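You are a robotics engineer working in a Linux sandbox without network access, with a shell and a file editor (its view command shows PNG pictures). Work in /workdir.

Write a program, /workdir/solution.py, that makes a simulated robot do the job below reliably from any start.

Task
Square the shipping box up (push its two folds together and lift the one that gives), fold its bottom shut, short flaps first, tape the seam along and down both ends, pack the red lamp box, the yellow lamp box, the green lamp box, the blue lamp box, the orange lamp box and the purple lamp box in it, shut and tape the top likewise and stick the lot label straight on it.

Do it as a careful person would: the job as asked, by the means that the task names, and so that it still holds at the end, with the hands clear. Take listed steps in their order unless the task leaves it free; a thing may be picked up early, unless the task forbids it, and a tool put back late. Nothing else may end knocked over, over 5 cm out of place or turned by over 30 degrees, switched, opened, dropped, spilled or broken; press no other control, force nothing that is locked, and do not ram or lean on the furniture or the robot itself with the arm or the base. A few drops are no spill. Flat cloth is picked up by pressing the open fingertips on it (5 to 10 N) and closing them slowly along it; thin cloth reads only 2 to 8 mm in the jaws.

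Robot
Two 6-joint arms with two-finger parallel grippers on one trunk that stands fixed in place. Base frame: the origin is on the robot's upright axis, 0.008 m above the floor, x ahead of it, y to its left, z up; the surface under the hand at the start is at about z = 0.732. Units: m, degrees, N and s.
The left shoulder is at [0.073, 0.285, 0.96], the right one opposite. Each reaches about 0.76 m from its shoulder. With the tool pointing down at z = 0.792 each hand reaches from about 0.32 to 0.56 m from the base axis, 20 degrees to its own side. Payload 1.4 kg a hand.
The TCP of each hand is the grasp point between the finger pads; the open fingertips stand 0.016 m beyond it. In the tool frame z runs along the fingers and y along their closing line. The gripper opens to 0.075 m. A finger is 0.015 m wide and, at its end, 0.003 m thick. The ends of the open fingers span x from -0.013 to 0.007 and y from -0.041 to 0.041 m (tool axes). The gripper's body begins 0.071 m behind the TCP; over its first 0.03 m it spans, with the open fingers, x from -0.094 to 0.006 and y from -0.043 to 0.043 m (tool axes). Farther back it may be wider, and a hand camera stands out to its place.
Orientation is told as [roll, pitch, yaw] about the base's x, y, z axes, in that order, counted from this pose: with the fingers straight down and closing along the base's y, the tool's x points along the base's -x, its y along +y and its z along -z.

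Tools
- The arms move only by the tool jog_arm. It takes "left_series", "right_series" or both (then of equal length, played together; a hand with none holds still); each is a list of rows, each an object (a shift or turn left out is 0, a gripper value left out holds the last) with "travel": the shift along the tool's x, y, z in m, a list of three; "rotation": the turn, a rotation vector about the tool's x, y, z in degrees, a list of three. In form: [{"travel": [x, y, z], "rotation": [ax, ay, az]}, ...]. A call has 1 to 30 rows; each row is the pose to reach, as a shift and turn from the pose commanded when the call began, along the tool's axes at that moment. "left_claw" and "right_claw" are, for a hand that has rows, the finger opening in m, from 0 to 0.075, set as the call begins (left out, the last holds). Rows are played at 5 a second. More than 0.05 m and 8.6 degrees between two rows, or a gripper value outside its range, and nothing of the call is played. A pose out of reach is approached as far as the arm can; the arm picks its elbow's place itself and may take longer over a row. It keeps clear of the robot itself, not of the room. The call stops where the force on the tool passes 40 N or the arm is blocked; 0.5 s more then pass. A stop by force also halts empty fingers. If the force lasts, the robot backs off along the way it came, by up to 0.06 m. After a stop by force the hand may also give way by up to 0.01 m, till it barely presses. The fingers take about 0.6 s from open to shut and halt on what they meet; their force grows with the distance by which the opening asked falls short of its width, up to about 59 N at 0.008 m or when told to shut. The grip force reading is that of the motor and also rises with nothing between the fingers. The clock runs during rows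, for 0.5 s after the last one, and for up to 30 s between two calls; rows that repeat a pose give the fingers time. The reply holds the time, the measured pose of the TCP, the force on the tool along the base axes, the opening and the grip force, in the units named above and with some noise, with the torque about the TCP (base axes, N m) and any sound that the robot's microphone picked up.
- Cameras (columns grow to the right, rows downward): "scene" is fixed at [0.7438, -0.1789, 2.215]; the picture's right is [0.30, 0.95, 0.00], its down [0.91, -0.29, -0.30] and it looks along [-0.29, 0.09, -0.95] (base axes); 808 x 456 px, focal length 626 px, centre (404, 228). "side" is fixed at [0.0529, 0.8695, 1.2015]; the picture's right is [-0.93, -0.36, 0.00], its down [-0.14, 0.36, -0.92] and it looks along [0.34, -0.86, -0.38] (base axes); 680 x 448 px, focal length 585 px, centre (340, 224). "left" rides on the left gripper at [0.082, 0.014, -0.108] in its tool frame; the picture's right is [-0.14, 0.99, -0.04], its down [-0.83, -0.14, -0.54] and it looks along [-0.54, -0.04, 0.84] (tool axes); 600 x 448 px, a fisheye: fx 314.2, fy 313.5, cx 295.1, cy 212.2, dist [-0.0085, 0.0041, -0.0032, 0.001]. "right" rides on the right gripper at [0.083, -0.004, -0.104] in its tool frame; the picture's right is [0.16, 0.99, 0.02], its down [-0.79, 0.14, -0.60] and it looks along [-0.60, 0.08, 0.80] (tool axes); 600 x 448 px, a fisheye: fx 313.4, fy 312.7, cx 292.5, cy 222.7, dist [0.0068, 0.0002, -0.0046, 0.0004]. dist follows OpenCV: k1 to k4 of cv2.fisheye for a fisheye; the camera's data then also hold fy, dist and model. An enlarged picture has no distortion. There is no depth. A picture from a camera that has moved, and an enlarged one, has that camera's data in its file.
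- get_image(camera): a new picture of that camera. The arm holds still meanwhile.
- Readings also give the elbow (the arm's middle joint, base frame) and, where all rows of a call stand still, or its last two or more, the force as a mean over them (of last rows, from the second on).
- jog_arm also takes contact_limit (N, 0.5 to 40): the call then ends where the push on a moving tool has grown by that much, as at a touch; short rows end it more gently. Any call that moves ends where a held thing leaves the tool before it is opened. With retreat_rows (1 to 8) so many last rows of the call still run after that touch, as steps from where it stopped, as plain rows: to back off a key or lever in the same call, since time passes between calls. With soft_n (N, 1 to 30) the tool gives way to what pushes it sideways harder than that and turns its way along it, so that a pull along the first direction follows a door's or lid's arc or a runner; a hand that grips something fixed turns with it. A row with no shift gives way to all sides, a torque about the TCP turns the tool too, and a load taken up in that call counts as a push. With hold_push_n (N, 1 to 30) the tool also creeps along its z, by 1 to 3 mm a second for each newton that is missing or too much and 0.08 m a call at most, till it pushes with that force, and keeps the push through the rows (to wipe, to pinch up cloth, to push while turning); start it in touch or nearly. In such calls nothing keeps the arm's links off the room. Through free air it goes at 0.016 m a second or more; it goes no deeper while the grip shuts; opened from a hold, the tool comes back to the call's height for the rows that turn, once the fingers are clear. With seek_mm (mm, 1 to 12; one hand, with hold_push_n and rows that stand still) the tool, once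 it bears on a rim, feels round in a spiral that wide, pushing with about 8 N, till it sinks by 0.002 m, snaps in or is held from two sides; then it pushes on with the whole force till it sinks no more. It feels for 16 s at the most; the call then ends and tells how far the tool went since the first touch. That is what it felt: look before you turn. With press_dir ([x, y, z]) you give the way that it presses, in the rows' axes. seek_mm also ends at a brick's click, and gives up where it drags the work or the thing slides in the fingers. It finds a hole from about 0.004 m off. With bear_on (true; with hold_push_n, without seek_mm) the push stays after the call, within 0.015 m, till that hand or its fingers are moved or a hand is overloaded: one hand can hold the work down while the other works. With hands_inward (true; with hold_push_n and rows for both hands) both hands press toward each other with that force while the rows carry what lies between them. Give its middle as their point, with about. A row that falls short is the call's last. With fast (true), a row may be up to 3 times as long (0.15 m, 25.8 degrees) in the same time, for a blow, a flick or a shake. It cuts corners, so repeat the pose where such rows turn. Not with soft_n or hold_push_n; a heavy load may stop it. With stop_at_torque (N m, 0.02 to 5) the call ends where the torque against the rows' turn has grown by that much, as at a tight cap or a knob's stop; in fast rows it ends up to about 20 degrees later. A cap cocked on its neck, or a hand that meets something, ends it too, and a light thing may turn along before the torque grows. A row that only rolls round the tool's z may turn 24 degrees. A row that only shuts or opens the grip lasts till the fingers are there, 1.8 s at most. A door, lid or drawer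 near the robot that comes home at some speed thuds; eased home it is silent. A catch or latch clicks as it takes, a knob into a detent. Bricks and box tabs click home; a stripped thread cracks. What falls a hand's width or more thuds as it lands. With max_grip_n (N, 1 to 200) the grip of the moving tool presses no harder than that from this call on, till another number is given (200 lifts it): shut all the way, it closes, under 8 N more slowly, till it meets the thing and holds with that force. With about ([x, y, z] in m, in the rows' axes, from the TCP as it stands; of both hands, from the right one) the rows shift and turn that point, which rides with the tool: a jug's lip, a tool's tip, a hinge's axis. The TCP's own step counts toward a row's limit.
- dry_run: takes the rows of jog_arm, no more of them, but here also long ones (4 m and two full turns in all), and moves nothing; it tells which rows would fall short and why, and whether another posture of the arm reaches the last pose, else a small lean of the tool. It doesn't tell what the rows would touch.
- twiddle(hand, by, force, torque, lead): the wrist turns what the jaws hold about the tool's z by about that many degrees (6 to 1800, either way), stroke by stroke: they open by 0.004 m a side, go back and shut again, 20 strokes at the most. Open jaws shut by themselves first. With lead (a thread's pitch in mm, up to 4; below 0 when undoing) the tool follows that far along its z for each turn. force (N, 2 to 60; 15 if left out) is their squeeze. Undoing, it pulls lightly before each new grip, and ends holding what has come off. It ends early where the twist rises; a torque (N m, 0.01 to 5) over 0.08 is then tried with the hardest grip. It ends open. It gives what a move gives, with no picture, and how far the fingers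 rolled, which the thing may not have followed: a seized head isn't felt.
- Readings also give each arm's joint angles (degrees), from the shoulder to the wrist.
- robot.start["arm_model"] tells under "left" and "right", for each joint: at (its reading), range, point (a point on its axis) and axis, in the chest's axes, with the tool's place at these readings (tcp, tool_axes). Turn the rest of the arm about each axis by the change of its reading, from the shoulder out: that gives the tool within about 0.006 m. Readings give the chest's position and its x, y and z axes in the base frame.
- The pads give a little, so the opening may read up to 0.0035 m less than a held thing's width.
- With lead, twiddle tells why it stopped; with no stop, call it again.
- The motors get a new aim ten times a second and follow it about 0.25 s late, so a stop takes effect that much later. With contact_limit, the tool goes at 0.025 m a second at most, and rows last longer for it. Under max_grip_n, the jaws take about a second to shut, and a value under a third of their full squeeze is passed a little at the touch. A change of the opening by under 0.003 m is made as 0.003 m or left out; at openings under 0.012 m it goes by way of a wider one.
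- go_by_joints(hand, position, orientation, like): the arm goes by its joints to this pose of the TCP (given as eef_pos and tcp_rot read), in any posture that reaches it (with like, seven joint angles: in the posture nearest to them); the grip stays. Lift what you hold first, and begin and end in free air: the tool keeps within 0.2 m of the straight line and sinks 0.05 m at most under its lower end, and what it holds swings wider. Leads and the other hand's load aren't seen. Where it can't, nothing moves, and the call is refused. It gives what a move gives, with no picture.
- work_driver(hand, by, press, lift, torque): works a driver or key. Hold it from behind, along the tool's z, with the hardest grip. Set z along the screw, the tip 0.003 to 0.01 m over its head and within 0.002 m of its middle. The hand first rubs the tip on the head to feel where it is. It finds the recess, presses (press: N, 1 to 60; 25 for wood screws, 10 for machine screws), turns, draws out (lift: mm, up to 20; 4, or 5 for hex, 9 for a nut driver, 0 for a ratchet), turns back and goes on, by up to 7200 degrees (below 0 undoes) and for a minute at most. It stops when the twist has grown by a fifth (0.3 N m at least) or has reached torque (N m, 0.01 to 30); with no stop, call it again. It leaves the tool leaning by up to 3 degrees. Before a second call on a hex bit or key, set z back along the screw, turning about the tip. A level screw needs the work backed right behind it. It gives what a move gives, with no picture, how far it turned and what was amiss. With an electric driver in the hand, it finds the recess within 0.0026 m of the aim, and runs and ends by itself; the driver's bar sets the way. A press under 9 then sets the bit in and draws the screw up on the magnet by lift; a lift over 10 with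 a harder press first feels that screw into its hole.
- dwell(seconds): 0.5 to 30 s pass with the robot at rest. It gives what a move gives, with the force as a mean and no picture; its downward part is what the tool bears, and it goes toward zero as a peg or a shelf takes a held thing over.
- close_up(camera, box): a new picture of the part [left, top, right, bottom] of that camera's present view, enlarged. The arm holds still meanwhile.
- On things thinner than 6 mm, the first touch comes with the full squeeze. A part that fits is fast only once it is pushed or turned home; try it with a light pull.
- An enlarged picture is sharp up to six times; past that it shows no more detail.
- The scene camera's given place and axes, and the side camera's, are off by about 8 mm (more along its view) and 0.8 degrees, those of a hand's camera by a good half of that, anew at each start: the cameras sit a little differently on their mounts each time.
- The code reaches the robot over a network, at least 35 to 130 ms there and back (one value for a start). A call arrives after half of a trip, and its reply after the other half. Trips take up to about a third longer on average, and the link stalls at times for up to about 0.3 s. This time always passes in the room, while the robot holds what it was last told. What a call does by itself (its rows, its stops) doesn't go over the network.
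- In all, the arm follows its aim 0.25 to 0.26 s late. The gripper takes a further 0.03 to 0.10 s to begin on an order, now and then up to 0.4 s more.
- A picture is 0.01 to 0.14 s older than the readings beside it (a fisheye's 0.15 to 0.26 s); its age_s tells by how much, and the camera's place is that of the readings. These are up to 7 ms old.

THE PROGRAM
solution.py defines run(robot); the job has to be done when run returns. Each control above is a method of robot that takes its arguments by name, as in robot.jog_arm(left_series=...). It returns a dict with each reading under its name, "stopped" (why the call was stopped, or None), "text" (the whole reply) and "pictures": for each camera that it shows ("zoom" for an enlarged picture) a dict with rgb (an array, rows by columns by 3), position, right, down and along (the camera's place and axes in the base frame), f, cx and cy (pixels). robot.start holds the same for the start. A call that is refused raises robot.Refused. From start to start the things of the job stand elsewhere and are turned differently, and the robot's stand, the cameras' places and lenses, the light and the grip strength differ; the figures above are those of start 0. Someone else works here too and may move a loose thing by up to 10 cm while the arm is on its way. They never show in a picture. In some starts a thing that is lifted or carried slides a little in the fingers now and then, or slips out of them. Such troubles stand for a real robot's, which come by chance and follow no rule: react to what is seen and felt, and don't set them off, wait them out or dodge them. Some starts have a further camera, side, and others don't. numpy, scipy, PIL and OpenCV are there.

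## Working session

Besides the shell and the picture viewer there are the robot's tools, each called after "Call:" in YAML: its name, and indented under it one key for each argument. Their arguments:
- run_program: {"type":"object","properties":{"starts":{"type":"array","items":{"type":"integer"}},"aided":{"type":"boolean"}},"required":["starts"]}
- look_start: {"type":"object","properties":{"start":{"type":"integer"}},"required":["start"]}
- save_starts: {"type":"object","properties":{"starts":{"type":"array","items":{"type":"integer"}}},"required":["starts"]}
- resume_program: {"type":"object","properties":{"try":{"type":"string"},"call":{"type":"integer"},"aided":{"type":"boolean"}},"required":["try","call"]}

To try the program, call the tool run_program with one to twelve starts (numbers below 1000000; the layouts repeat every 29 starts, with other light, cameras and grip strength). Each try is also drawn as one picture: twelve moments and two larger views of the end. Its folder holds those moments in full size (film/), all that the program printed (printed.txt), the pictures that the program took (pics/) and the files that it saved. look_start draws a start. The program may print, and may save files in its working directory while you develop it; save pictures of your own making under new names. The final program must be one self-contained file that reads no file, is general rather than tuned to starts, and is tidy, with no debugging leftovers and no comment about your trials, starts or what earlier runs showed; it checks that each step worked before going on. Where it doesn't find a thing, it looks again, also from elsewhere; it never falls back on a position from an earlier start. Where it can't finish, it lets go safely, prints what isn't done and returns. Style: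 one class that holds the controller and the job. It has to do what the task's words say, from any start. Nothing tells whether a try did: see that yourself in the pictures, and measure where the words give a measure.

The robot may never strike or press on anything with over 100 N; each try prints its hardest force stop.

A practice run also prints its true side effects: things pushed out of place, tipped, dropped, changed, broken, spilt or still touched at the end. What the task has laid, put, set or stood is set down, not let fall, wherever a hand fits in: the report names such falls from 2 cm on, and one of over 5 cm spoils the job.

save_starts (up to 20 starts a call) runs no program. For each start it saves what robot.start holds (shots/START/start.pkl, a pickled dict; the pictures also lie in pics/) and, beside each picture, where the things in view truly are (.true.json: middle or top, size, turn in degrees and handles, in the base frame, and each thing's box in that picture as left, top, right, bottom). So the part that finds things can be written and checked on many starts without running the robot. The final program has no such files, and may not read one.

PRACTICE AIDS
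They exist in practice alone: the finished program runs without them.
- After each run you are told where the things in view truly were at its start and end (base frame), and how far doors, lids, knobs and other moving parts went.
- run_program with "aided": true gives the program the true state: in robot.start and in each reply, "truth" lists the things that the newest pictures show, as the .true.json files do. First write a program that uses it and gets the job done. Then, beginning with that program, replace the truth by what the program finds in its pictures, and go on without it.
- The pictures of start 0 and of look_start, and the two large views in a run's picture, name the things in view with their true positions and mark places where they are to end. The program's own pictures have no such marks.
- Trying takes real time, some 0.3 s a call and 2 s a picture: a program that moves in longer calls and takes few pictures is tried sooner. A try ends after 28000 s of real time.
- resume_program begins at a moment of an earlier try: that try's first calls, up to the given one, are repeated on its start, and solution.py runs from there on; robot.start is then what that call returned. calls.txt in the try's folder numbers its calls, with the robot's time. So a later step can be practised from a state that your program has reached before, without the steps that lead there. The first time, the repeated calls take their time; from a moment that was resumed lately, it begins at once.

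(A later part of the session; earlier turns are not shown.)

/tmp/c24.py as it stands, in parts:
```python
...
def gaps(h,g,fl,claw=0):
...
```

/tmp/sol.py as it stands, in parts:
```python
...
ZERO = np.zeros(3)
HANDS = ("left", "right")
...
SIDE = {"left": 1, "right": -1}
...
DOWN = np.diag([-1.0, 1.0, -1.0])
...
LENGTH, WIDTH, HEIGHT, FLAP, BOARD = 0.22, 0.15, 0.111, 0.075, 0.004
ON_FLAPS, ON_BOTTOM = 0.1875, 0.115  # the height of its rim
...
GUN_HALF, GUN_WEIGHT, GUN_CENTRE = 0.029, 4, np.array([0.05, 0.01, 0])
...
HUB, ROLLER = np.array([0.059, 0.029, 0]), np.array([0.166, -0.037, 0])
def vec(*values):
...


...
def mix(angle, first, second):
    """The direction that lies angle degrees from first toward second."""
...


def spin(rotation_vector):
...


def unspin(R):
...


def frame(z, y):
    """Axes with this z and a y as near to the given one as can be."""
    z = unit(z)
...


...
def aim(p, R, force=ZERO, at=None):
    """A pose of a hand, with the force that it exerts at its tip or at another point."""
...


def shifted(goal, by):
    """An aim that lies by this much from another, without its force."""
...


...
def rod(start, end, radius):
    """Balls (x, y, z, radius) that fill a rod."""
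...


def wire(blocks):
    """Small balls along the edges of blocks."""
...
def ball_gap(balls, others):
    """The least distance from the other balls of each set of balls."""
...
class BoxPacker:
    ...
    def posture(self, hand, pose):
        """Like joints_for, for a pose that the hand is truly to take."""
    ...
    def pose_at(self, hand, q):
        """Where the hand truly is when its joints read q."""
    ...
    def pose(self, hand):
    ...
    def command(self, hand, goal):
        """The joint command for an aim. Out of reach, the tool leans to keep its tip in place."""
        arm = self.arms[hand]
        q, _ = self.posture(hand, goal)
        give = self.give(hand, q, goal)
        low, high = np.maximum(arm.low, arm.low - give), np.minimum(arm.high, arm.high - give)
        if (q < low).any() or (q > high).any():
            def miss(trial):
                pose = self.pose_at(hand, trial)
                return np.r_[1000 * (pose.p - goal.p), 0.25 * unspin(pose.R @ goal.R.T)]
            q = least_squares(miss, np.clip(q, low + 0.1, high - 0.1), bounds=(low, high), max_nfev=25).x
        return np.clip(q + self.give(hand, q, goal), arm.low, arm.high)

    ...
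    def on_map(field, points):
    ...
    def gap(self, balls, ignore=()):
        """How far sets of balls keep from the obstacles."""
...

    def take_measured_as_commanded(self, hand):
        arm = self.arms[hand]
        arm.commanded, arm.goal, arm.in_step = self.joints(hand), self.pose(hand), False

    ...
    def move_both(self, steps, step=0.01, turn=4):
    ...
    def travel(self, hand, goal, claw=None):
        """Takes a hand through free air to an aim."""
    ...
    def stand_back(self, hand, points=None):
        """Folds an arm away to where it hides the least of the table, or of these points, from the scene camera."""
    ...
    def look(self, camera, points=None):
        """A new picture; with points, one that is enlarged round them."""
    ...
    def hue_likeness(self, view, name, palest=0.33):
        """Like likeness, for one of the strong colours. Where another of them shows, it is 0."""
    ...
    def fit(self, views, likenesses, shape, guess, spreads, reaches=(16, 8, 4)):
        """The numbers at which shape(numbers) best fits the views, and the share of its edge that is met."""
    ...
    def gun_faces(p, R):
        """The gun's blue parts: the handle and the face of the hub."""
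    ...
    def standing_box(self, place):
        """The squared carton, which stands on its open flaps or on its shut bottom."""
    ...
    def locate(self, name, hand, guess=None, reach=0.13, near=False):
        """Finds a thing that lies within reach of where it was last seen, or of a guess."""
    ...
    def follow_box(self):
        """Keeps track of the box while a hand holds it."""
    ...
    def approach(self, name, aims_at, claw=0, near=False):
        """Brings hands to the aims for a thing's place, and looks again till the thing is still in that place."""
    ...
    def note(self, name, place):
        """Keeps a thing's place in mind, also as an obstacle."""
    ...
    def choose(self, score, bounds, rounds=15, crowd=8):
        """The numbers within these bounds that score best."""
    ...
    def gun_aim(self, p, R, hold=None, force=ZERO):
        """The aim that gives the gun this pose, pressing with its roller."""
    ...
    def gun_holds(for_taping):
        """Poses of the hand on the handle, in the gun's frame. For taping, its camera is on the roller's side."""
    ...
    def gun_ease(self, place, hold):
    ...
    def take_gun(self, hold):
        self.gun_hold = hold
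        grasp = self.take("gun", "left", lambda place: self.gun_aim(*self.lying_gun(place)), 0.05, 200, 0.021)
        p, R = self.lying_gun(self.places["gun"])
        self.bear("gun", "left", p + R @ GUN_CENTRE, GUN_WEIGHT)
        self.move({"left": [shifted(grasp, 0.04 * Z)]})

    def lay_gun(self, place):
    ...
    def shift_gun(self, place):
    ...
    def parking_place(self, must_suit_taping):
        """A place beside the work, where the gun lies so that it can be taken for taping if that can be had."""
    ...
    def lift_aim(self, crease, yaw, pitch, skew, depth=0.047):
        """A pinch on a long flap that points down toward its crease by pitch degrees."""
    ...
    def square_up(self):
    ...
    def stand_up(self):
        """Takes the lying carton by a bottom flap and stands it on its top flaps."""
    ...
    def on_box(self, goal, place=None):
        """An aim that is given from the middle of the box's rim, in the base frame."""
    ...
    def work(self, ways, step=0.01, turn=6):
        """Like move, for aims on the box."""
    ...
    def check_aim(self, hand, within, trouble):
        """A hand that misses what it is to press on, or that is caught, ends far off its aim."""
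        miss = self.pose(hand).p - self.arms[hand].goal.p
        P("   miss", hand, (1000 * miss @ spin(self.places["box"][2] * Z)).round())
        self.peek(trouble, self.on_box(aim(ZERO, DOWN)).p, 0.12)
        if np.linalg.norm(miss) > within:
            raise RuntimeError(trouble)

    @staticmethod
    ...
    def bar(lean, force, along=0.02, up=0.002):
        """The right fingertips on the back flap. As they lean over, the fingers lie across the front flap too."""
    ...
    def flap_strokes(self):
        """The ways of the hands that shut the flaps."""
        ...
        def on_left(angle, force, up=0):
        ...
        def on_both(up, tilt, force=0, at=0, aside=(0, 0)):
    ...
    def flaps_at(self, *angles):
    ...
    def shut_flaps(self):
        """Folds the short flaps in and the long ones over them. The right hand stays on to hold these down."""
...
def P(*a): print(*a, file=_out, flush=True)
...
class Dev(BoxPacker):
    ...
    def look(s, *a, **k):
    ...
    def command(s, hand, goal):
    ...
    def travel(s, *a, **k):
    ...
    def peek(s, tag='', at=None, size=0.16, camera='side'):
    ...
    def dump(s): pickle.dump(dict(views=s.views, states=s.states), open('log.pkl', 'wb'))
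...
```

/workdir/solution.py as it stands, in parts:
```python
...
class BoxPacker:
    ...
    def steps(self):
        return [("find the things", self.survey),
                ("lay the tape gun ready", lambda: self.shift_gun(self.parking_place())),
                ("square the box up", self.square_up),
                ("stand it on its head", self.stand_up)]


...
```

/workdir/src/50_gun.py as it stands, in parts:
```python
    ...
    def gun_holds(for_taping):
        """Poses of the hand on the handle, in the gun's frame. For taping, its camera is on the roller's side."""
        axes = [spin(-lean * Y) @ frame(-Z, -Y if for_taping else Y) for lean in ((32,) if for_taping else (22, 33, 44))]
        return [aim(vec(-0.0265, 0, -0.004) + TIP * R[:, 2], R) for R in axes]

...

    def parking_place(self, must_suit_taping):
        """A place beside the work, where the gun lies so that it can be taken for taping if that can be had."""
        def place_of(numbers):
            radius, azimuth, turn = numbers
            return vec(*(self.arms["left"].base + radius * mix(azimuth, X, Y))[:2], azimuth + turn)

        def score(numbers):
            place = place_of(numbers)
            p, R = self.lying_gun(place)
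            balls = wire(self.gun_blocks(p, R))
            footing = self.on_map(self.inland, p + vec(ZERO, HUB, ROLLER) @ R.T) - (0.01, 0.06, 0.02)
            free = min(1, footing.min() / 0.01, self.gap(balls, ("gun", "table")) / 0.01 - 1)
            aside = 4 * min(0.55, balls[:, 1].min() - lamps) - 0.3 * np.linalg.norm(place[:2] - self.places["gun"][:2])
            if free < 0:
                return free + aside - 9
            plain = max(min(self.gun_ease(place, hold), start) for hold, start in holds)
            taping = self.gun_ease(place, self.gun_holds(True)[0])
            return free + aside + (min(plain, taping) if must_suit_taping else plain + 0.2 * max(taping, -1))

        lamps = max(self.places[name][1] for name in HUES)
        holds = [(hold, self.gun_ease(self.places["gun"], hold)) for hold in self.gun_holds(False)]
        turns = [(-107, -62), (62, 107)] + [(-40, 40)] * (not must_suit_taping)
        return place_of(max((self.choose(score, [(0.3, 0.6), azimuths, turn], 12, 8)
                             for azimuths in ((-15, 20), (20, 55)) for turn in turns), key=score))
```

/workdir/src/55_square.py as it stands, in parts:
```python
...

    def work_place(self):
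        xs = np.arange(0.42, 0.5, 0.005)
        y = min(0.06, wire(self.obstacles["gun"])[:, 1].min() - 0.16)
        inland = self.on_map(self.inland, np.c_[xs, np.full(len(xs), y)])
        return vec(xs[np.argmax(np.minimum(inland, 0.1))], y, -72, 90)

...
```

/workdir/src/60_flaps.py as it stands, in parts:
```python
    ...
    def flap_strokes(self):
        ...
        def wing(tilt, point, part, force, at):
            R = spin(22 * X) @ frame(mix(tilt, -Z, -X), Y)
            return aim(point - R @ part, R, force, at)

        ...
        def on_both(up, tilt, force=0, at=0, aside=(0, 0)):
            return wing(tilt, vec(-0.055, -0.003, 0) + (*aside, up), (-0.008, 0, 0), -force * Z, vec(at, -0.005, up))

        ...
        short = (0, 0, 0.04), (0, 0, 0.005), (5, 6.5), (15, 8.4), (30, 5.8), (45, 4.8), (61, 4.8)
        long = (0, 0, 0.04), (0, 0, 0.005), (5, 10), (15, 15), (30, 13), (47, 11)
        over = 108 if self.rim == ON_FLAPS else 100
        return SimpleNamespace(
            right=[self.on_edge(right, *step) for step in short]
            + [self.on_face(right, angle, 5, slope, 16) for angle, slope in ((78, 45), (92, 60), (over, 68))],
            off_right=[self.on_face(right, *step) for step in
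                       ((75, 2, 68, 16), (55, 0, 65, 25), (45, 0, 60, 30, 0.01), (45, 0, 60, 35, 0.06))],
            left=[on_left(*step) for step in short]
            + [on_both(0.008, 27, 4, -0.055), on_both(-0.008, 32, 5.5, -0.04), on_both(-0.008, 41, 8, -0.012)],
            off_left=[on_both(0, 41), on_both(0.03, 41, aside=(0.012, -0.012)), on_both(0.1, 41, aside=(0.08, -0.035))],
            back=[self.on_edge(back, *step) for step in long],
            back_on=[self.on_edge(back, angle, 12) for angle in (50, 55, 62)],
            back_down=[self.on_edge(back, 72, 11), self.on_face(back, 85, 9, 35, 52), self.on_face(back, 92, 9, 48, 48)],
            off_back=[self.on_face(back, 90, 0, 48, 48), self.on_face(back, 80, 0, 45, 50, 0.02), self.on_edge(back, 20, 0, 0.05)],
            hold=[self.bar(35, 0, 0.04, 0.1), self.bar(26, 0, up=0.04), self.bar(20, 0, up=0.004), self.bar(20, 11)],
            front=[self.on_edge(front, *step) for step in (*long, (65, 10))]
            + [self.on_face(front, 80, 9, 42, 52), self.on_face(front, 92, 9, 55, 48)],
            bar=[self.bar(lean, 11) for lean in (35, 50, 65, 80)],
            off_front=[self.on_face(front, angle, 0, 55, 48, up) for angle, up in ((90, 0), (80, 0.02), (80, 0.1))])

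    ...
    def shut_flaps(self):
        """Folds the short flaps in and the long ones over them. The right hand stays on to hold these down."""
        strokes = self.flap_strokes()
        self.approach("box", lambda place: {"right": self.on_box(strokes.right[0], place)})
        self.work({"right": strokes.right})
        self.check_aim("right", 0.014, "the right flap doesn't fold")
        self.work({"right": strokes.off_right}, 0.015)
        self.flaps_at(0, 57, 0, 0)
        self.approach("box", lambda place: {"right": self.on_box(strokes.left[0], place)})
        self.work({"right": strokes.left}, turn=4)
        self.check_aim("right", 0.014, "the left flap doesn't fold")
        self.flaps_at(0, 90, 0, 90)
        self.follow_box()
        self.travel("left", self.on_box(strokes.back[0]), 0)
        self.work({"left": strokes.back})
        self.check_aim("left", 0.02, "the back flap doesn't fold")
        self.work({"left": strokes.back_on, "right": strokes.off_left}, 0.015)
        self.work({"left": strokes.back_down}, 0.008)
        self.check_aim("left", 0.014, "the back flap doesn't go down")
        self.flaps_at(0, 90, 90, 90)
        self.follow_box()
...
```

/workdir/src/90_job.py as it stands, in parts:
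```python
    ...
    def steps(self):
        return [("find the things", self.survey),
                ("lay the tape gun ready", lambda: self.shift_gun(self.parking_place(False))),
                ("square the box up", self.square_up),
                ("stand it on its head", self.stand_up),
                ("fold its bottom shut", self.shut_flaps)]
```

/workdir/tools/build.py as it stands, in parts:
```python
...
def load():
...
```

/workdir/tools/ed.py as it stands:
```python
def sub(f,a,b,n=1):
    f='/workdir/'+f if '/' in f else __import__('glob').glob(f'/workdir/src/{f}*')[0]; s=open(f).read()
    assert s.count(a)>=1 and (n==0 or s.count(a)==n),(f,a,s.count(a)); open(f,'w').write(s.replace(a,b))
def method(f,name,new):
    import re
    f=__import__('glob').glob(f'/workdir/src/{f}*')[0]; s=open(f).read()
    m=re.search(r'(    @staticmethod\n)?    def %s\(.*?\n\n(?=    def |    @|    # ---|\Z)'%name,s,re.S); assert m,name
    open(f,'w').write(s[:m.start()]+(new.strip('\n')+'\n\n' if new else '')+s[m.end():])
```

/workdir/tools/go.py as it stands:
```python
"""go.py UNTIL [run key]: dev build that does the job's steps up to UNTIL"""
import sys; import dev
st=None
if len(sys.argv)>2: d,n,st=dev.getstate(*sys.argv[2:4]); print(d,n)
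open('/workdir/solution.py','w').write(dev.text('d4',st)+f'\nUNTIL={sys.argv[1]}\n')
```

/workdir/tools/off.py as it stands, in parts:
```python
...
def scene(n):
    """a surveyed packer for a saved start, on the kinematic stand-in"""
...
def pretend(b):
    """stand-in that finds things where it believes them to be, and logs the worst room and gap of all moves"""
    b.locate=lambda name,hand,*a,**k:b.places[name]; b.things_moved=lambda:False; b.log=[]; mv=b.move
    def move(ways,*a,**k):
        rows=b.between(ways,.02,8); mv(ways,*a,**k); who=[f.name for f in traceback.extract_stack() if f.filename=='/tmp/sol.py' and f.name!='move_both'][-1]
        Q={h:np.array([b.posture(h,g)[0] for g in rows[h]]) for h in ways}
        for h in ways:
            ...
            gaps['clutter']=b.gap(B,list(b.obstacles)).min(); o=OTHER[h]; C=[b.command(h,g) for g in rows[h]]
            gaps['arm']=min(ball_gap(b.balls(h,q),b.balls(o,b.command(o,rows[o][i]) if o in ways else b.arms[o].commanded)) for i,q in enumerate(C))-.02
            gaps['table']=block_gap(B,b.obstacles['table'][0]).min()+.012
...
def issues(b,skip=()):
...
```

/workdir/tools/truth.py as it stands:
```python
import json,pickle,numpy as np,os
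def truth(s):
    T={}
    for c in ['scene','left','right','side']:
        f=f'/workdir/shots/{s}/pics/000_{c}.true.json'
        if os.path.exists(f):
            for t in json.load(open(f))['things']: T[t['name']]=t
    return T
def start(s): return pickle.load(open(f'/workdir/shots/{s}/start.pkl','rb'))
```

```bash
cd /workdir
cat > /tmp/ed1.py <<'E'
from ed import *
sub('60','R = spin(22 * X) @ frame','R = spin(6 * Z) @ spin(27 * X) @ frame')
sub('60','vec(-0.055, -0.003, 0) + (*aside, up)','vec(-0.055, -tilt / 7000, 0) + (*aside, up)')
sub('60','self.bar(26, 0, up=0.04), self.bar(20, 0, up=0.004), self.bar(20, 11)]','self.bar(29, 0, up=0.04), self.bar(25, 0, up=0.004), self.bar(25, 11)]')
sub('60','self.bar(35, 0, 0.04, 0.1)','self.bar(38, 0, 0.04, 0.1)')
sub('60','''            left=[on_left(*step) for step in short]
            + [on_both(0.008, 27, 4, -0.055), on_both(-0.008, 32, 5.5, -0.04), on_both(-0.008, 41, 8, -0.012)],
''','''            left=[on_left(*step) for step in short],
            both=[on_both(0.008, 27, 4, -0.055), on_both(-0.008, 32, 5.5, -0.04), on_both(-0.008, 41, 8, -0.012)],
''')
sub('60','''{"right": self.on_box(strokes.right[0], place)})
        self.work({"right": strokes.right})
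        self.check_aim("right", 0.014, "the right flap doesn't fold")
        self.work({"right": strokes.off_right}, 0.015)
        self.flaps_at(0, 57, 0, 0)
''','''{"left": self.on_box(strokes.right[0], place)})
        self.work({"left": strokes.right})
        self.check_aim("left", 0.014, "the right flap doesn't fold")
        self.work({"left": strokes.off_right}, 0.015)
        self.flaps_at(0, 57, 0, 0)
        self.stand_back("left")
''')
sub('60','''        self.work({"right": strokes.left}, turn=4)
''','''        self.work({"right": strokes.left}, turn=4)
        self.flaps_at(0, 57, 0, 60)
        self.follow_box()
        self.work({"right": strokes.both}, turn=4)
''')
method('55','work_place','')
sub('50','''((32,) if for_taping else (22, 33, 44))]''','''(32, 22, 12, 44)]''')
sub('50','''    def parking_place(self, must_suit_taping):
        """A place beside the work, where the gun lies so that it can be taken for taping if that can be had."""''',
'''    def parking_place(self, needed=None):
        """A place beside the work where the gun can be taken with the hold needed, or for taping if that can be had."""''')
sub('50','''            taping = self.gun_ease(place, self.gun_holds(True)[0])
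            return free + aside + (min(plain, taping) if must_suit_taping else''','''            taping = self.gun_ease(place, needed or self.gun_holds(True)[1])
            return free + aside + (min(plain, taping) if needed else''')
sub('50','(not must_suit_taping)','(not needed)')
sub('90','self.parking_place(False)','self.parking_place()')
sub('90','''self.shut_flaps)]''','''self.shut_flaps),
                ("tape its bottom", self.tape),
                ("turn it over", self.turn_over)]''')
E
./py /tmp/ed1.py
cat > src/65_tape.py <<'E'
    # ------------------------------------------------------------------ taping

    def tape_strokes(self, hold):
        """The ways of the gun's roller: up the right wall, along the seam, down the left wall, and away to cut."""
        def roller(along, up, lean, force=ZERO, across=0):
            R = frame(-Y, mix(lean, X, Z))
            return self.gun_aim(vec(along, across, up) - R @ ROLLER, R, hold, force)

        return SimpleNamespace(
            start=[roller(0.145, -0.03, 14), roller(0.14, -0.052, 14), roller(0.126, -0.052, 14)],
            up=[roller(0.126, up, 14, -7.5 * X) for up in (-0.052, 0.002)],
            onto=[roller(0.124, 0.01, 14, -2 * X), roller(0.111, 0.022, 12), roller(0.088, 0.02, 10),
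                  roller(0.083, 0.016, 10, -11 * Z)],
            along=[roller(along, 0.015, lean, -8 * Z) for along, lean in ((0.08, 18), (0.06, 22), (0.02, 28), (-0.09, 28))]
            + [roller(-0.09, 0.015, 42, -8 * Z)],
            over=[roller(-0.104, 0.015, 45, -7 * Z), roller(-0.116, 0.016, 48), roller(-0.126, 0.007, 50),
                  roller(-0.126, -0.008, 52)],
            down=[roller(-0.124, up, 52, 8 * X) for up in (-0.01, -0.055)],
            off=[roller(-0.126, -0.055, 52), roller(-0.145, -0.055, 45), roller(-0.16, -0.055, 25)],
            cut=[roller(along, -0.06, 40, across=0.03) for along in (-0.18, -0.2, -0.22, -0.24)])

    def taping_ease(self, place, hold):
        strokes = self.tape_strokes(hold)
        aims = [self.on_box(goal, place) for goal in (strokes.start[0], *strokes.up, strokes.onto[-1], strokes.down[-1])]
        room = min(self.room("left", goal) for goal in aims)
        if room < 0:
            return room / 8
        holder = self.balls("right", self.command("right", self.on_box(self.bar(80, 17), place)), 0.02)
        balls = self.balls("left", np.array([self.command("left", goal) for goal in aims[:4]]), 0.02, False)
        return min(1, room / 8, ball_gap(balls, holder).min() / 0.008 - 2.5)

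    def work_place(self):
        """Where the box can best be shut and taped."""
        def score(numbers):
            place = vec(*numbers, 90)
            lane = rod(*(self.on_box(aim(vec(along, 0, -0.06), DOWN), place).p for along in (-0.25, 0.16)), 0.03)
            free = min(1, self.gap(wire(self.standing_box(place)[::3]), apart) / 0.03, self.on_map(self.inland, place) / 0.02 - 4,
                       self.gap(lane, (*apart, "gun")) / 0.005)
            rooms = vec(*(self.room(hand, self.on_box(goal, place)) for hand, goal in hardest))
            taping = max(self.taping_ease(place, hold) for hold in self.gun_holds(True))
            return 2 * free + np.minimum(rooms / 8, 1).sum() + taping - np.abs(numbers - (0.42, 0.04, -70)) @ (2, 2, 0.005)

        strokes, apart = self.flap_strokes(), ("carton", "box", "table")
        hardest = [("right", goal) for goal in (strokes.left[2], strokes.both[-1], strokes.hold[-1])]
        hardest += [("left", goal) for goal in (strokes.right[2], strokes.right[-2], strokes.front[3])]
        return vec(*self.choose(score, [(0.41, 0.5), (-0.05, 0.14), (-88, -60)], 10, 6), 90)

    def check_gun_hold(self):
        """The gun may have slid or turned in the fingers."""
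        def hold_of(numbers):
            return aim(self.gun_hold.p + (numbers[0], 0, numbers[1]), spin(numbers[2] * Y) @ self.gun_hold.R)

        def shape(numbers):
            hold = hold_of(numbers)
            R = hand.R @ hold.R.T
            return self.gun_faces(hand.p - R @ hold.p, R)

        views, hand = [self.look("left")], self.pose("left")
        views.append(self.look("scene", np.vstack(shape(ZERO))))
        likenesses = [np.where(self.hue_likeness(view, "blue") > 0, np.float32(1), np.float32(-1)) for view in views]
        numbers, met = self.fit(views, likenesses, shape, ZERO, (0.005, 0.003, 3), (32, 16, 8, 4))
        P("   gun hold", numbers, met)

    def rips(self, ways, step=0.006):
        """Like work. It tells how often tape was heard coming off the roll."""
        before = self.heard.count("rip")
        self.work(ways, step)
        P("   rips", self.heard.count("rip") - before, (1000 * (self.pose("left").p - self.arms["left"].goal.p) @ spin(self.places["box"][2] * Z)).round())
        return self.heard.count("rip") - before

    def tape(self):
        """Tapes the seam and both ends while the right hand holds the box."""
        def ease(hold):
            return 2 * self.taping_ease(self.places["box"], hold) + max(0, self.gun_ease(self.places["gun"], hold))

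        self.stand_back("left")
        self.follow_box()
        hold = max(self.gun_holds(True), key=ease)
        if self.gun_ease(self.places["gun"], hold) < 0.5:
            self.shift_gun(self.parking_place(hold))
        self.take_gun(hold)
        self.follow_box()
        self.travel("left", self.on_box(self.tape_strokes(hold).start[0]))
        self.check_gun_hold()
        strokes = self.tape_strokes(self.gun_hold)
        self.work({"left": strokes.start})
        self.rips({"left": strokes.up})
        self.rips({"left": strokes.onto})
        self.peek("on top")
        lifted = self.bar(80, 0, up=0.02)
        self.work({"right": [self.bar(80, 0), lifted, shifted(lifted, -0.12 * Y), shifted(lifted, vec(0.04, -0.13, -0.03))]}, 0.015)
        self.rips({"left": strokes.along})
        self.follow_box()
        self.travel("right", self.on_box(self.bar(60, 0, 0.01, 0.03)))
        self.work({"right": [self.bar(60, 0, 0.01), self.bar(60, 17, 0.01)]})
        self.rips({"left": strokes.over})
        self.rips({"left": strokes.down})
        self.peek("far wall")
        self.work({"left": strokes.off})
        cuts = self.heard.count("snap")
        for goal in strokes.cut:
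            self.work({"left": [goal]})
            if self.heard.count("snap") > cuts:
                break
        else:
            raise RuntimeError("the tape isn't cut")
        self.work({"right": [self.bar(60, 0, 0.01), self.bar(60, 0, 0.01, 0.04)]})
        self.stand_back("right")
        self.lay_gun(self.places["gun"])
        self.peek("taped")

E
cat > src/70_turn.py <<'E'
    # ------------------------------------------------------------------ turning the box over and sliding it

    def end_aims(self, place, across, up, squeeze=0, out=0, down=0):
        """Aims with the shut fingertips against the two end walls, at a point across the box and up from the table."""
        u, a, toward = mix(place[2], X, Y), mix(place[2], Y, -X), mix((place[2] - 90) / 2, X, Y)
        point, ahead = vec(*place[:2], self.table + up) + across * a, mix(75, np.cross(Z, toward), -Z)
        return {hand: aim(point - side * (LENGTH / 2 + 0.007 + out) * u,
                          frame(mix(48, side * toward, ahead), -toward) @ spin(-25 * side * Z), side * squeeze * u - down * Z)
                for hand, side in SIDE.items()}

    def clasp_box(self, across, up, squeeze):
        place = self.approach("box", lambda place: self.end_aims(place, across, up + 0.02, out=0.03))
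        self.move_both([self.end_aims(place, across, up, out=out) for out in (0.012, 0)])
        self.move_both([self.end_aims(place, across, up, share * squeeze) for share in (0.3, 0.6, 1)])
        if abs(np.linalg.norm(self.pose("left").p - self.pose("right").p) - LENGTH - 0.012) > 0.015:
            raise RuntimeError("the hands get no hold of the box")
        return place

    def let_go_of_box(self, place, across, up):
        self.move_both([self.end_aims(place, across, up, 5), self.end_aims(place, across, up),
                        self.end_aims(place, across, up, out=0.015), self.end_aims(place, across, up + 0.02, out=0.035)])
        self.note("box", vec(*place[:3], 90))
        for hand in HANDS:
            self.stand_back(hand)
        self.locate("box", "left")

    def turn_over(self):
        """Lifts the box below its middle, so that it swings over between the fingertips, and rolls it onto its bottom."""
        across, up = 0.03, ON_FLAPS / 2
        place = self.clasp_box(-across, up, 12)
        self.move_both([self.end_aims(place, *point, 12) for point in ((-0.015, 0.12), (0, 0.14), (0, 0.165))], 0.006)
        self.peek("lifted")
        edge, radius = -WIDTH / 2 - BOARD, np.hypot(WIDTH / 2 + BOARD + across, up)
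        arc = [vec(edge, 0) + radius * mix(angle, X, Y)[:2] for angle in (80, 70, 60, 50)]
        self.move_both([self.end_aims(place, arc[0][0], 0.165, 12)])
        self.peek("back")
        self.move_both([self.end_aims(place, *point, 12) for point in (*arc, (across, up))], 0.006)
        self.peek("set")
        self.rim, self.flaps = ON_BOTTOM, (0, 0, 0, 0)
        self.let_go_of_box(place, across, up)

E
cat tools/drycheck.py tools/both.sh; nproc
```

```text
from off import *
for n in map(int,sys.argv[1:]):
    b=pretend(scene(n)); s=b.places['carton']; t=time.process_time(); b.crack_open=lambda p:0; e=0
    try:
        b.shift_gun(b.parking_place(False)); t1=time.process_time()-t; rf=b.reach_folds; H=[]
        def f(plan): H.append(rf(plan)); H.append(round(b.squaring_ease(b.places['carton']),2)); return H[-2]
        b.reach_folds=f; b.square_up(); p=b.places['carton']; b.stand_up()
    except RuntimeError as e: print(e); p=s
    print(n,'ymin %.2f tap %.1f'%(wire(b.gun_blocks(*b.lying_gun(b.places['gun'])))[:,1].min(),b.gun_ease(b.places['gun'],b.gun_holds(True)[0])),*s.round(2),'->',*p[:3].round(2),H and H[0] and np.r_[H[0]['tilts'],1000*H[0]['across']].round(),H[-1:][0] if H else '',issues(b,[('take','gun'),('lay_gun','gun'),('set_down','gun')]),'cpu',round(t1),round(time.process_time()-t))
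#!/bin/bash
# runs a script over all layouts on two cores
cd /workdir; export OMP_NUM_THREADS=1 OPENBLAS_NUM_THREADS=1
./py $1 $(seq 0 14) > /tmp/o1 2>&1 & ./py $1 $(seq 15 29) > /tmp/o2 2>&1; wait; cat /tmp/o1 /tmp/o2 | cut -c1-${2:-220}
2
```

```bash
cd /workdir && cat > /tmp/ed1.py <<'E'
from ed import *
sub('20','''    def take_measured_as_commanded''','''    @staticmethod
    def expect(condition, trouble):
        if not condition:
            raise RuntimeError(trouble)

    def take_measured_as_commanded''')
sub('60','''        if np.linalg.norm(miss) > within:
            raise RuntimeError(trouble)
''','''        self.expect(np.linalg.norm(miss) < within, trouble)
''')
sub('65','''            self.work({"left": [goal]})
            if self.heard.count("snap") > cuts:
                break
        else:
            raise RuntimeError("the tape isn't cut")
''','''            if self.heard.count("snap") == cuts:
                self.work({"left": [goal]})
        self.expect(self.heard.count("snap") > cuts, "the tape isn't cut")
''')
sub('70','''        if abs(np.linalg.norm(self.pose("left").p - self.pose("right").p) - LENGTH - 0.012) > 0.015:
            raise RuntimeError("the hands get no hold of the box")
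''','''        apart = np.linalg.norm(self.pose("left").p - self.pose("right").p)
        P("   apart", apart)
        self.expect(abs(apart - LENGTH - 0.012) < 0.015, "the hands get no hold of the box")
''')
sub('tools/off.py',"b.things_moved=lambda:False;","b.things_moved=lambda:False; b.expect=b.follow_box=b.check_gun_hold=b.peek=b.mark=lambda *a,**k:None;")
open('/workdir/tools/off.py','a').write('''def squared(n,fresh=False):
    """a stand-in packer after the squaring"""
    import dry2
    f=f'/workdir/shots/{n}/squared.pkl'; b=pretend(scene(n))
    if fresh or not os.path.exists(f):
        b.crack_open=lambda p:0; b.home=b.places['gun']; b.shift_gun(b.parking_place()); b.square_up(); pickle.dump((b.places,b.home),open(f,'wb'))
    pl,b.home=pickle.load(open(f,'rb'))
    for k,p in pl.items(): b.note(k,p)
    b.log=[]; return b
''')
E
./py /tmp/ed1.py; cat > tools/drycheck2.py <<'E'
from off import *
for n in map(int,sys.argv[1:]):
    b=squared(n); t=time.process_time(); g=b.places['gun']; h=0
    try:
        b.stand_up(); p=b.places['box']; b.shut_flaps(); b.tape(); h=b.gun_hold; e=b.taping_ease(p,h); b.turn_over()
    except RuntimeError as e: print(e,[f.name for f in traceback.extract_tb(e.__traceback__)][1:4],traceback.extract_tb(e.__traceback__)[1].line); continue
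    print(n,*p[:3].round(3),'in%.2f'%b.on_map(b.inland,p),'h',round(np.degrees(np.arcsin(h.R[0,2]))),'%.1f'%e,'reparked'*(g is not b.places['gun']),issues(b,[('take','gun'),('lay_gun','gun'),('set_down','gun')]),'cpu',round(time.process_time()-t),flush=True)
E
time bash tools/both.sh tools/drycheck2.py
```

```text
0 0.422 0.057 -61.038 in0.16 h 12 -0.0  work/l/room:-15 work/l/arm:-13 work/r/arm:-12 let_go_of_box/r/clutter:3 cpu 7
1 0.436 0.034 -66.16 in0.10 h 12 -0.0  work/l/room:-15 work/l/arm:-13 work/r/arm:-13 cpu 8
2 0.426 0.043 -70.741 in0.12 h 22 -0.2  work/l/room:-17 work/l/arm:-13 work/r/arm:-12 cpu 6
3 0.451 0.03 -67.256 in0.20 h 12 -0.0  stand_up/l/room:-14 work/l/room:-14 work/l/arm:-11 work/r/arm:-14 cpu 6
4 0.462 0.03 -69.535 in0.12 h 12 -0.3  stand_up/l/room:-21 work/l/room:-16 work/l/arm:-12 work/r/arm:-14 cpu 11
5 0.446 0.027 -69.477 in0.10 h 12 -0.1 reparked stand_up/l/room:-17 work/l/room:-15 lay_gun/l/clutter:-2 take/l/clutter:-2 work/l/arm:-13 work/r/arm:-14 cpu 13
6 0.464 0.036 -67.116 in0.11 h 12 -0.1 reparked stand_up/l/room:-17 work/l/room:-14 set_down/l/label:2 take_gun/l/label:4 work/l/arm:-10 work/r/arm:-15 cpu 21
7 0.426 0.013 -70.684 in0.11 h 12 -0.1  stand_up/l/room:-13 work/l/room:-15 work/l/arm:-13 work/r/arm:-14 cpu 13
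8 0.411 0.066 -66.042 in0.16 h 22 -0.1  work/l/arm:-17 work/l/room:-16 work/r/arm:-11 turn_over/r/clutter:0 let_go_of_box/r/clutter:-12 cpu 15
9 0.458 0.015 -70.266 in0.14 h 12 -0.1  stand_up/l/room:-19 work/l/room:-15 work/l/arm:-9 work/r/arm:-15 cpu 14
10 0.427 0.008 -70.048 in0.20 h 12 -0.1  stand_up/l/room:-2 work/l/room:-15 work/l/arm:-12 work/r/arm:-14 cpu 11
11 0.461 0.03 -75.497 in0.10 h 22 -0.1  stand_up/l/room:-16 work/l/room:-16 work/l/arm:-16 work/r/arm:-16 cpu 8
12 0.431 0.013 -69.568 in0.13 h 12 -0.0  stand_up/l/room:-5 work/l/room:-15 work/l/arm:-11 work/r/arm:-14 cpu 12
13 0.418 0.063 -64.301 in0.14 h 22 -0.1  work/l/arm:-13 work/l/room:-16 work/r/arm:-11 cpu 15
14 0.435 -0.002 -72.938 in0.13 h 12 -0.1  stand_up/l/room:-17 work/l/room:-15 work/l/arm:-11 work/r/arm:-15 cpu 13
15 0.469 0.005 -74.689 in0.10 h 12 -0.0  stand_up/l/room:-27 work/l/room:-23 work/l/arm:-11 work/r/arm:-15 cpu 11
16 0.446 0.043 -65.808 in0.14 h 12 -0.3 reparked stand_up/l/room:-12 work/l/room:-15 work/l/arm:-13 work/r/arm:-13 cpu 17
17 0.436 0.023 -69.094 in0.10 h 12 -0.0 reparked stand_up/l/room:-14 work/l/room:-15 work/l/arm:-12 work/r/arm:-14 cpu 10
18 0.419 0.034 -66.492 in0.11 h 12 -0.4 reparked work/l/room:-16 work/l/arm:-15 work/r/arm:-13 cpu 19
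19 0.452 -0.007 -75.985 in0.15 h 12 -0.0  stand_up/l/room:-25 work/l/room:-21 work/l/arm:-12 work/r/arm:-15 cpu 6
20 0.411 0.07 -60.204 in0.16 h 12 -0.1  work/l/room:-16 work/l/arm:-16 work/r/arm:-11 cpu 9
21 0.416 0.081 -61.948 in0.16 h 22 -0.3  work/l/arm:-12 work/l/room:-16 work/r/arm:-11 cpu 17
22 0.44 0.054 -68.328 in0.10 h 22 -0.1  work/l/room:-16 work/l/arm:-12 work/r/arm:-13 cpu 9
23 0.425 0.067 -66.65 in0.09 h 22 -0.3  work/l/room:-17 work/l/arm:-15 work/r/arm:-11 cpu 8
24 0.437 0.058 -62.911 in0.21 h 12 -0.0  work/l/room:-15 work/l/arm:-14 work/r/arm:-13 cpu 14
25 0.441 0.039 -66.205 in0.17 h 12 -0.0 reparked stand_up/l/room:-3 work/l/room:-15 work/l/arm:-13 work/r/arm:-13 turn_over/r/clutter:-6 let_go_of_box/r/clutter:-9 cpu 19
26 0.414 0.027 -66.507 in0.17 h 12 -0.1  work/l/room:-15 work/l/arm:-15 work/r/arm:-13 cpu 14
27 0.42 0.08 -61.704 in0.18 h 22 -0.0  work/l/arm:-10 work/l/room:-15 work/r/arm:-11 turn_over/r/clutter:-2 let_go_of_box/r/clutter:-22 cpu 8
28 0.47 0.03 -68.271 in0.25 h 12 -0.0 reparked stand_up/l/room:-19 work/l/room:-16 take/l/clutter:2 work/l/arm:-9 work/r/arm:-15 cpu 23
29 0.428 0.033 -71.367 in0.17 h 22 -0.1  work/l/room:-16 work/l/arm:-12 work/r/arm:-13 cpu 10
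real	8m10.768s
user	15m14.612s
sys	0m11.380s
```

```bash
cd /workdir && cat > /tmp/ed1.py <<'E'
from ed import *
sub('tools/off.py',"""who=[f.name for f in traceback.extract_stack() if f.filename=='/tmp/sol.py' and f.name!='move_both'][-1]""",
"""f=[f for f in traceback.extract_stack() if f.filename=='/tmp/sol.py' and f.name not in('move_both','work','rips')][-1]; who=(__import__('re').findall(r'strokes(\\.\\w+)',f.line)+[f.name])[0]""")
sub('tools/off.py',"""gaps['arm']=min(ball_gap(b.balls(h,q),b.balls(o,b.command(o,rows[o][i]) if o in ways else b.arms[o].commanded)) for i,q in enumerate(C))-.02""",
"""gaps['arm']=min(ball_gap(b.balls(h,q,None,False),b.balls(o,b.command(o,rows[o][i]) if o in ways else b.arms[o].commanded,None,False)) for i,q in enumerate(C))-.02
            gaps['load']=min(ball_gap(b.balls(h,q),b.balls(o,Q[o][i] if o in ways else b.posture(o,b.arms[o].goal)[0])) for i,q in enumerate(Q[h]))""")
E
./py /tmp/ed1.py; ./py tools/drycheck2.py 2 4; cat > /tmp/c25.py <<'E'
from off import *
b=squared(2); pl=vec(.44,.04,-70,90); b.places['box']=pl
for h in b.gun_holds(True)[:3]:
  S=b.tape_strokes(h)
  for name,bar in (('80/.02',b.bar(80,17)),('80/0',b.bar(80,17,0)),('86/.02',b.bar(86,17)),('yaw-12',b.bar(80,17)._replace(R=spin(-12*Z)@b.bar(80,17).R)),('roll-25',b.bar(80,17)._replace(R=spin(-25*Y)@b.bar(80,17).R))):
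    H=b.balls('right',b.command('right',b.on_box(bar)),.02); o=[]
    for g in (S.start[0],S.start[1],*S.up,S.onto[1],S.onto[-1]):
        B=b.balls('left',b.command('left',b.on_box(g)),.02); D=np.linalg.norm(B[:,None,:3]-H[:,:3],axis=2)-B[:,3:]-H[:,3]; i,j=np.unravel_index(D.argmin(),D.shape); o.append('%3d(%d,%d)'%(1000*D.min(),i,j))
    print(round(np.degrees(np.arcsin(h.R[0,2]))),name,*o)
E
./py /tmp/c25.py
```

```text
2 0.427 0.047 -70.06 in0.12 h 22 -0.2  .up/l/room:-2 .up/l/arm:-4 .onto/l/room:-17 tape/r/arm:-12 cpu 8
4 0.455 0.036 -67.927 in0.11 h 12 -0.1  stand_up/l/room:-17 .off_right/l/room:-13 .start/l/room:-1 .up/l/room:-1 .up/l/arm:-4 .onto/l/room:-15 tape/r/arm:-14 .along/l/arm:-4 cpu 16
32 80/.02  67(22,12)  61(22,13)  13(22,17)  52(22,17)  70(22,12)  35(22,13)
32 80/0  72(22,12)  69(22,13)  23(22,17)  58(22,17)  72(22,11)  35(22,13)
32 86/.02  73(22,12)  69(22,12)  27(22,17)  66(22,17)  73(22,11)  44(22,12)
32 yaw-12  75(22,12)  73(22,13)  30(22,17)  55(22,13)  71(22,11)  32(22,13)
32 roll-25  76(22,12)  74(22,12)  31(22,17)  61(22,12)  73(22,11)  35(22,12)
22 80/.02  72(22,13)  66(22,13)  -5(22,17)  42(22,17)  71(22,12)  32(22,13)
22 80/0  80(22,13)  74(22,13)   8(22,17)  51(22,17)  74(22,12)  33(22,13)
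22 86/.02  78(15,9)  75(15,10)   8(22,17)  57(22,17)  77(22,11)  44(22,12)
22 yaw-12  78(13,9)  75(13,10)  18(22,17)  54(22,13)  75(22,12)  32(22,13)
22 roll-25  78(13,9)  75(13,9)  18(22,17)  58(22,17)  78(22,12)  37(22,13)
12 80/.02  61(15,10)  53(15,11)  -8(22,17)  30(22,17)  77(22,12)  23(22,17)
12 80/0  60(14,9)  51(14,10)   8(22,17)  42(22,17)  76(15,9)  38(22,14)
12 86/.02  56(14,9)  51(14,9)   2(22,17)  44(22,17)  71(15,8)  32(22,17)
12 yaw-12  57(14,9)  47(14,10)  21(22,17)  49(22,17)  75(15,9)  37(22,14)
12 roll-25  56(14,9)  49(14,10)  19(22,17)  51(22,17)  74(15,9)  40(22,13)
```

```bash
cd /workdir && cat > /tmp/ed1.py <<'E'
from ed import *
method('60','bar','''
    @staticmethod
    def bar(lean, force, along=0.02, up=0.002, swing=0):
        """The right fingertips on the back flap. As they lean over, the fingers lie across the front flap too."""
        R, point = spin(-swing * (Y + Z)) @ frame(mix(lean, -Z, Y), -X), vec(along, 0.022, up)
        return aim(point - 0.005 * R[:, 0], R, -force * Z, point)
''')
sub('10','''            def miss(trial):
                pose = self.pose_at(hand, trial)
                return np.r_[1000 * (pose.p - goal.p), 0.25 * unspin(pose.R @ goal.R.T)]
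''','''            def miss(trial):
                p, R = self.pose_at(hand, trial)[:2]
                point = arm.load.point if arm.load else ZERO
                return np.r_[1000 * (p - goal.p + (R - goal.R) @ point), 0.25 * unspin(R @ goal.R.T)]
''')
sub('10','the tool leans to keep its tip in place.','the tool leans to keep its working point in place.')
method('50','bear','''
    def bear(self, name, hand, weight, centre, point):
        """From now on the thing moves with the hand, and so do its centre of weight and its working point."""
        p, R = self.pose(hand)[:2]
        balls = wire(self.obstacles.pop(name))
        balls[:, :3] = (balls[:, :3] - p) @ R
        self.arms[hand].load = SimpleNamespace(name=name, balls=balls, weight=weight, centre=(centre - p) @ R, point=(point - p) @ R)
''')
sub('50','self.bear("gun", "left", p + R @ GUN_CENTRE, GUN_WEIGHT)','self.bear("gun", "left", GUN_WEIGHT, p + R @ GUN_CENTRE, p + R @ ROLLER)')
sub('65','''(strokes.start[0], *strokes.up, strokes.onto[-1], strokes.down[-1])]''','''(*strokes.up, *strokes.onto[1::2], strokes.down[-1])]''')
sub('65','self.on_box(self.bar(80, 17), place)','self.on_box(strokes.hold[0], place)')
sub('65','''across=0.03) for along in (-0.18, -0.2, -0.22, -0.24)])''','''across=0.03) for along in (-0.18, -0.2, -0.22, -0.24)],
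            hold=[self.bar(80, 17, swing=13)],
            give_way=[self.bar(82, 0, swing=16), lifted, shifted(lifted, vec(-0.01, -0.115, 0)), shifted(lifted, vec(0.02, -0.125, -0.04))],
            hold_again=[self.bar(60, 0, 0.01, 0.03), self.bar(60, 0, 0.01), self.bar(60, 17, 0.01)])''')
sub('65','''        return SimpleNamespace(
            start''','''        lifted = self.bar(84, 0, 0.01, 0.016, 16)
        return SimpleNamespace(
            start''')
sub('65','''        lifted = self.bar(80, 0, up=0.02)
        self.work({"right": [self.bar(80, 0), lifted, shifted(lifted, -0.12 * Y), shifted(lifted, vec(0.04, -0.13, -0.03))]}, 0.015)
''','''        self.work({"right": strokes.give_way}, 0.015)
''')
sub('65','''        self.travel("right", self.on_box(self.bar(60, 0, 0.01, 0.03)))
        self.work({"right": [self.bar(60, 0, 0.01), self.bar(60, 17, 0.01)]})
''','''        self.travel("right", self.on_box(strokes.hold_again[0]))
        self.work({"right": strokes.hold_again})
''')
sub('65','''[self.bar(60, 0, 0.01), self.bar(60, 0, 0.01, 0.04)]}''','''strokes.hold_again[::-1]}''')
sub('65','''        self.take_gun(hold)
''','''        self.take_gun(hold)
        self.work({"right": self.tape_strokes(hold).hold})
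''')
E
./py /tmp/ed1.py; cat > /tmp/c25.py <<'E'
from off import *
b=squared(2)
for target in (vec(.469,.005,-74.7),vec(.46,.04,-70)):
  a = mix(target[2], Y, -X); edge = vec(*target[:2], b.table + 0.002) - 0.06 * a
  for skew in (14,22):
    arc = [b.lift_aim(edge + 0.241 * mix(angle + 39.5, -a, Z), target[2], 66, skew) for angle in (63, 72, 82, 92)]
    print([round(b.room('left',g)) for g in [shifted(arc[0],.02*Z)]+arc+[shifted(arc[-1],.07*Z-.01*a)]])
E
./py /tmp/c25.py & ./py tools/drycheck2.py 2 4 15; wait
```

```text
[12, 18, 18, 11, 3, -25]
[27, 32, 32, 31, 27, -12]
[16, 22, 23, 25, 26, -13]
[29, 34, 36, 38, 41, 22]
2 0.441 0.047 -69.224 in0.13 h 12 1.0   cpu 10
4 0.443 0.039 -70.359 in0.10 h 12 1.0  stand_up/l/room:-12 cpu 13
15 0.465 0.017 -75.138 in0.10 h 12 0.9  stand_up/l/room:-23 .right/l/room:-9 .off_right/l/room:-18 cpu 16
```

```bash
cd /workdir && ./py tools/go.py 7 && echo ok
```

```text
ok
```

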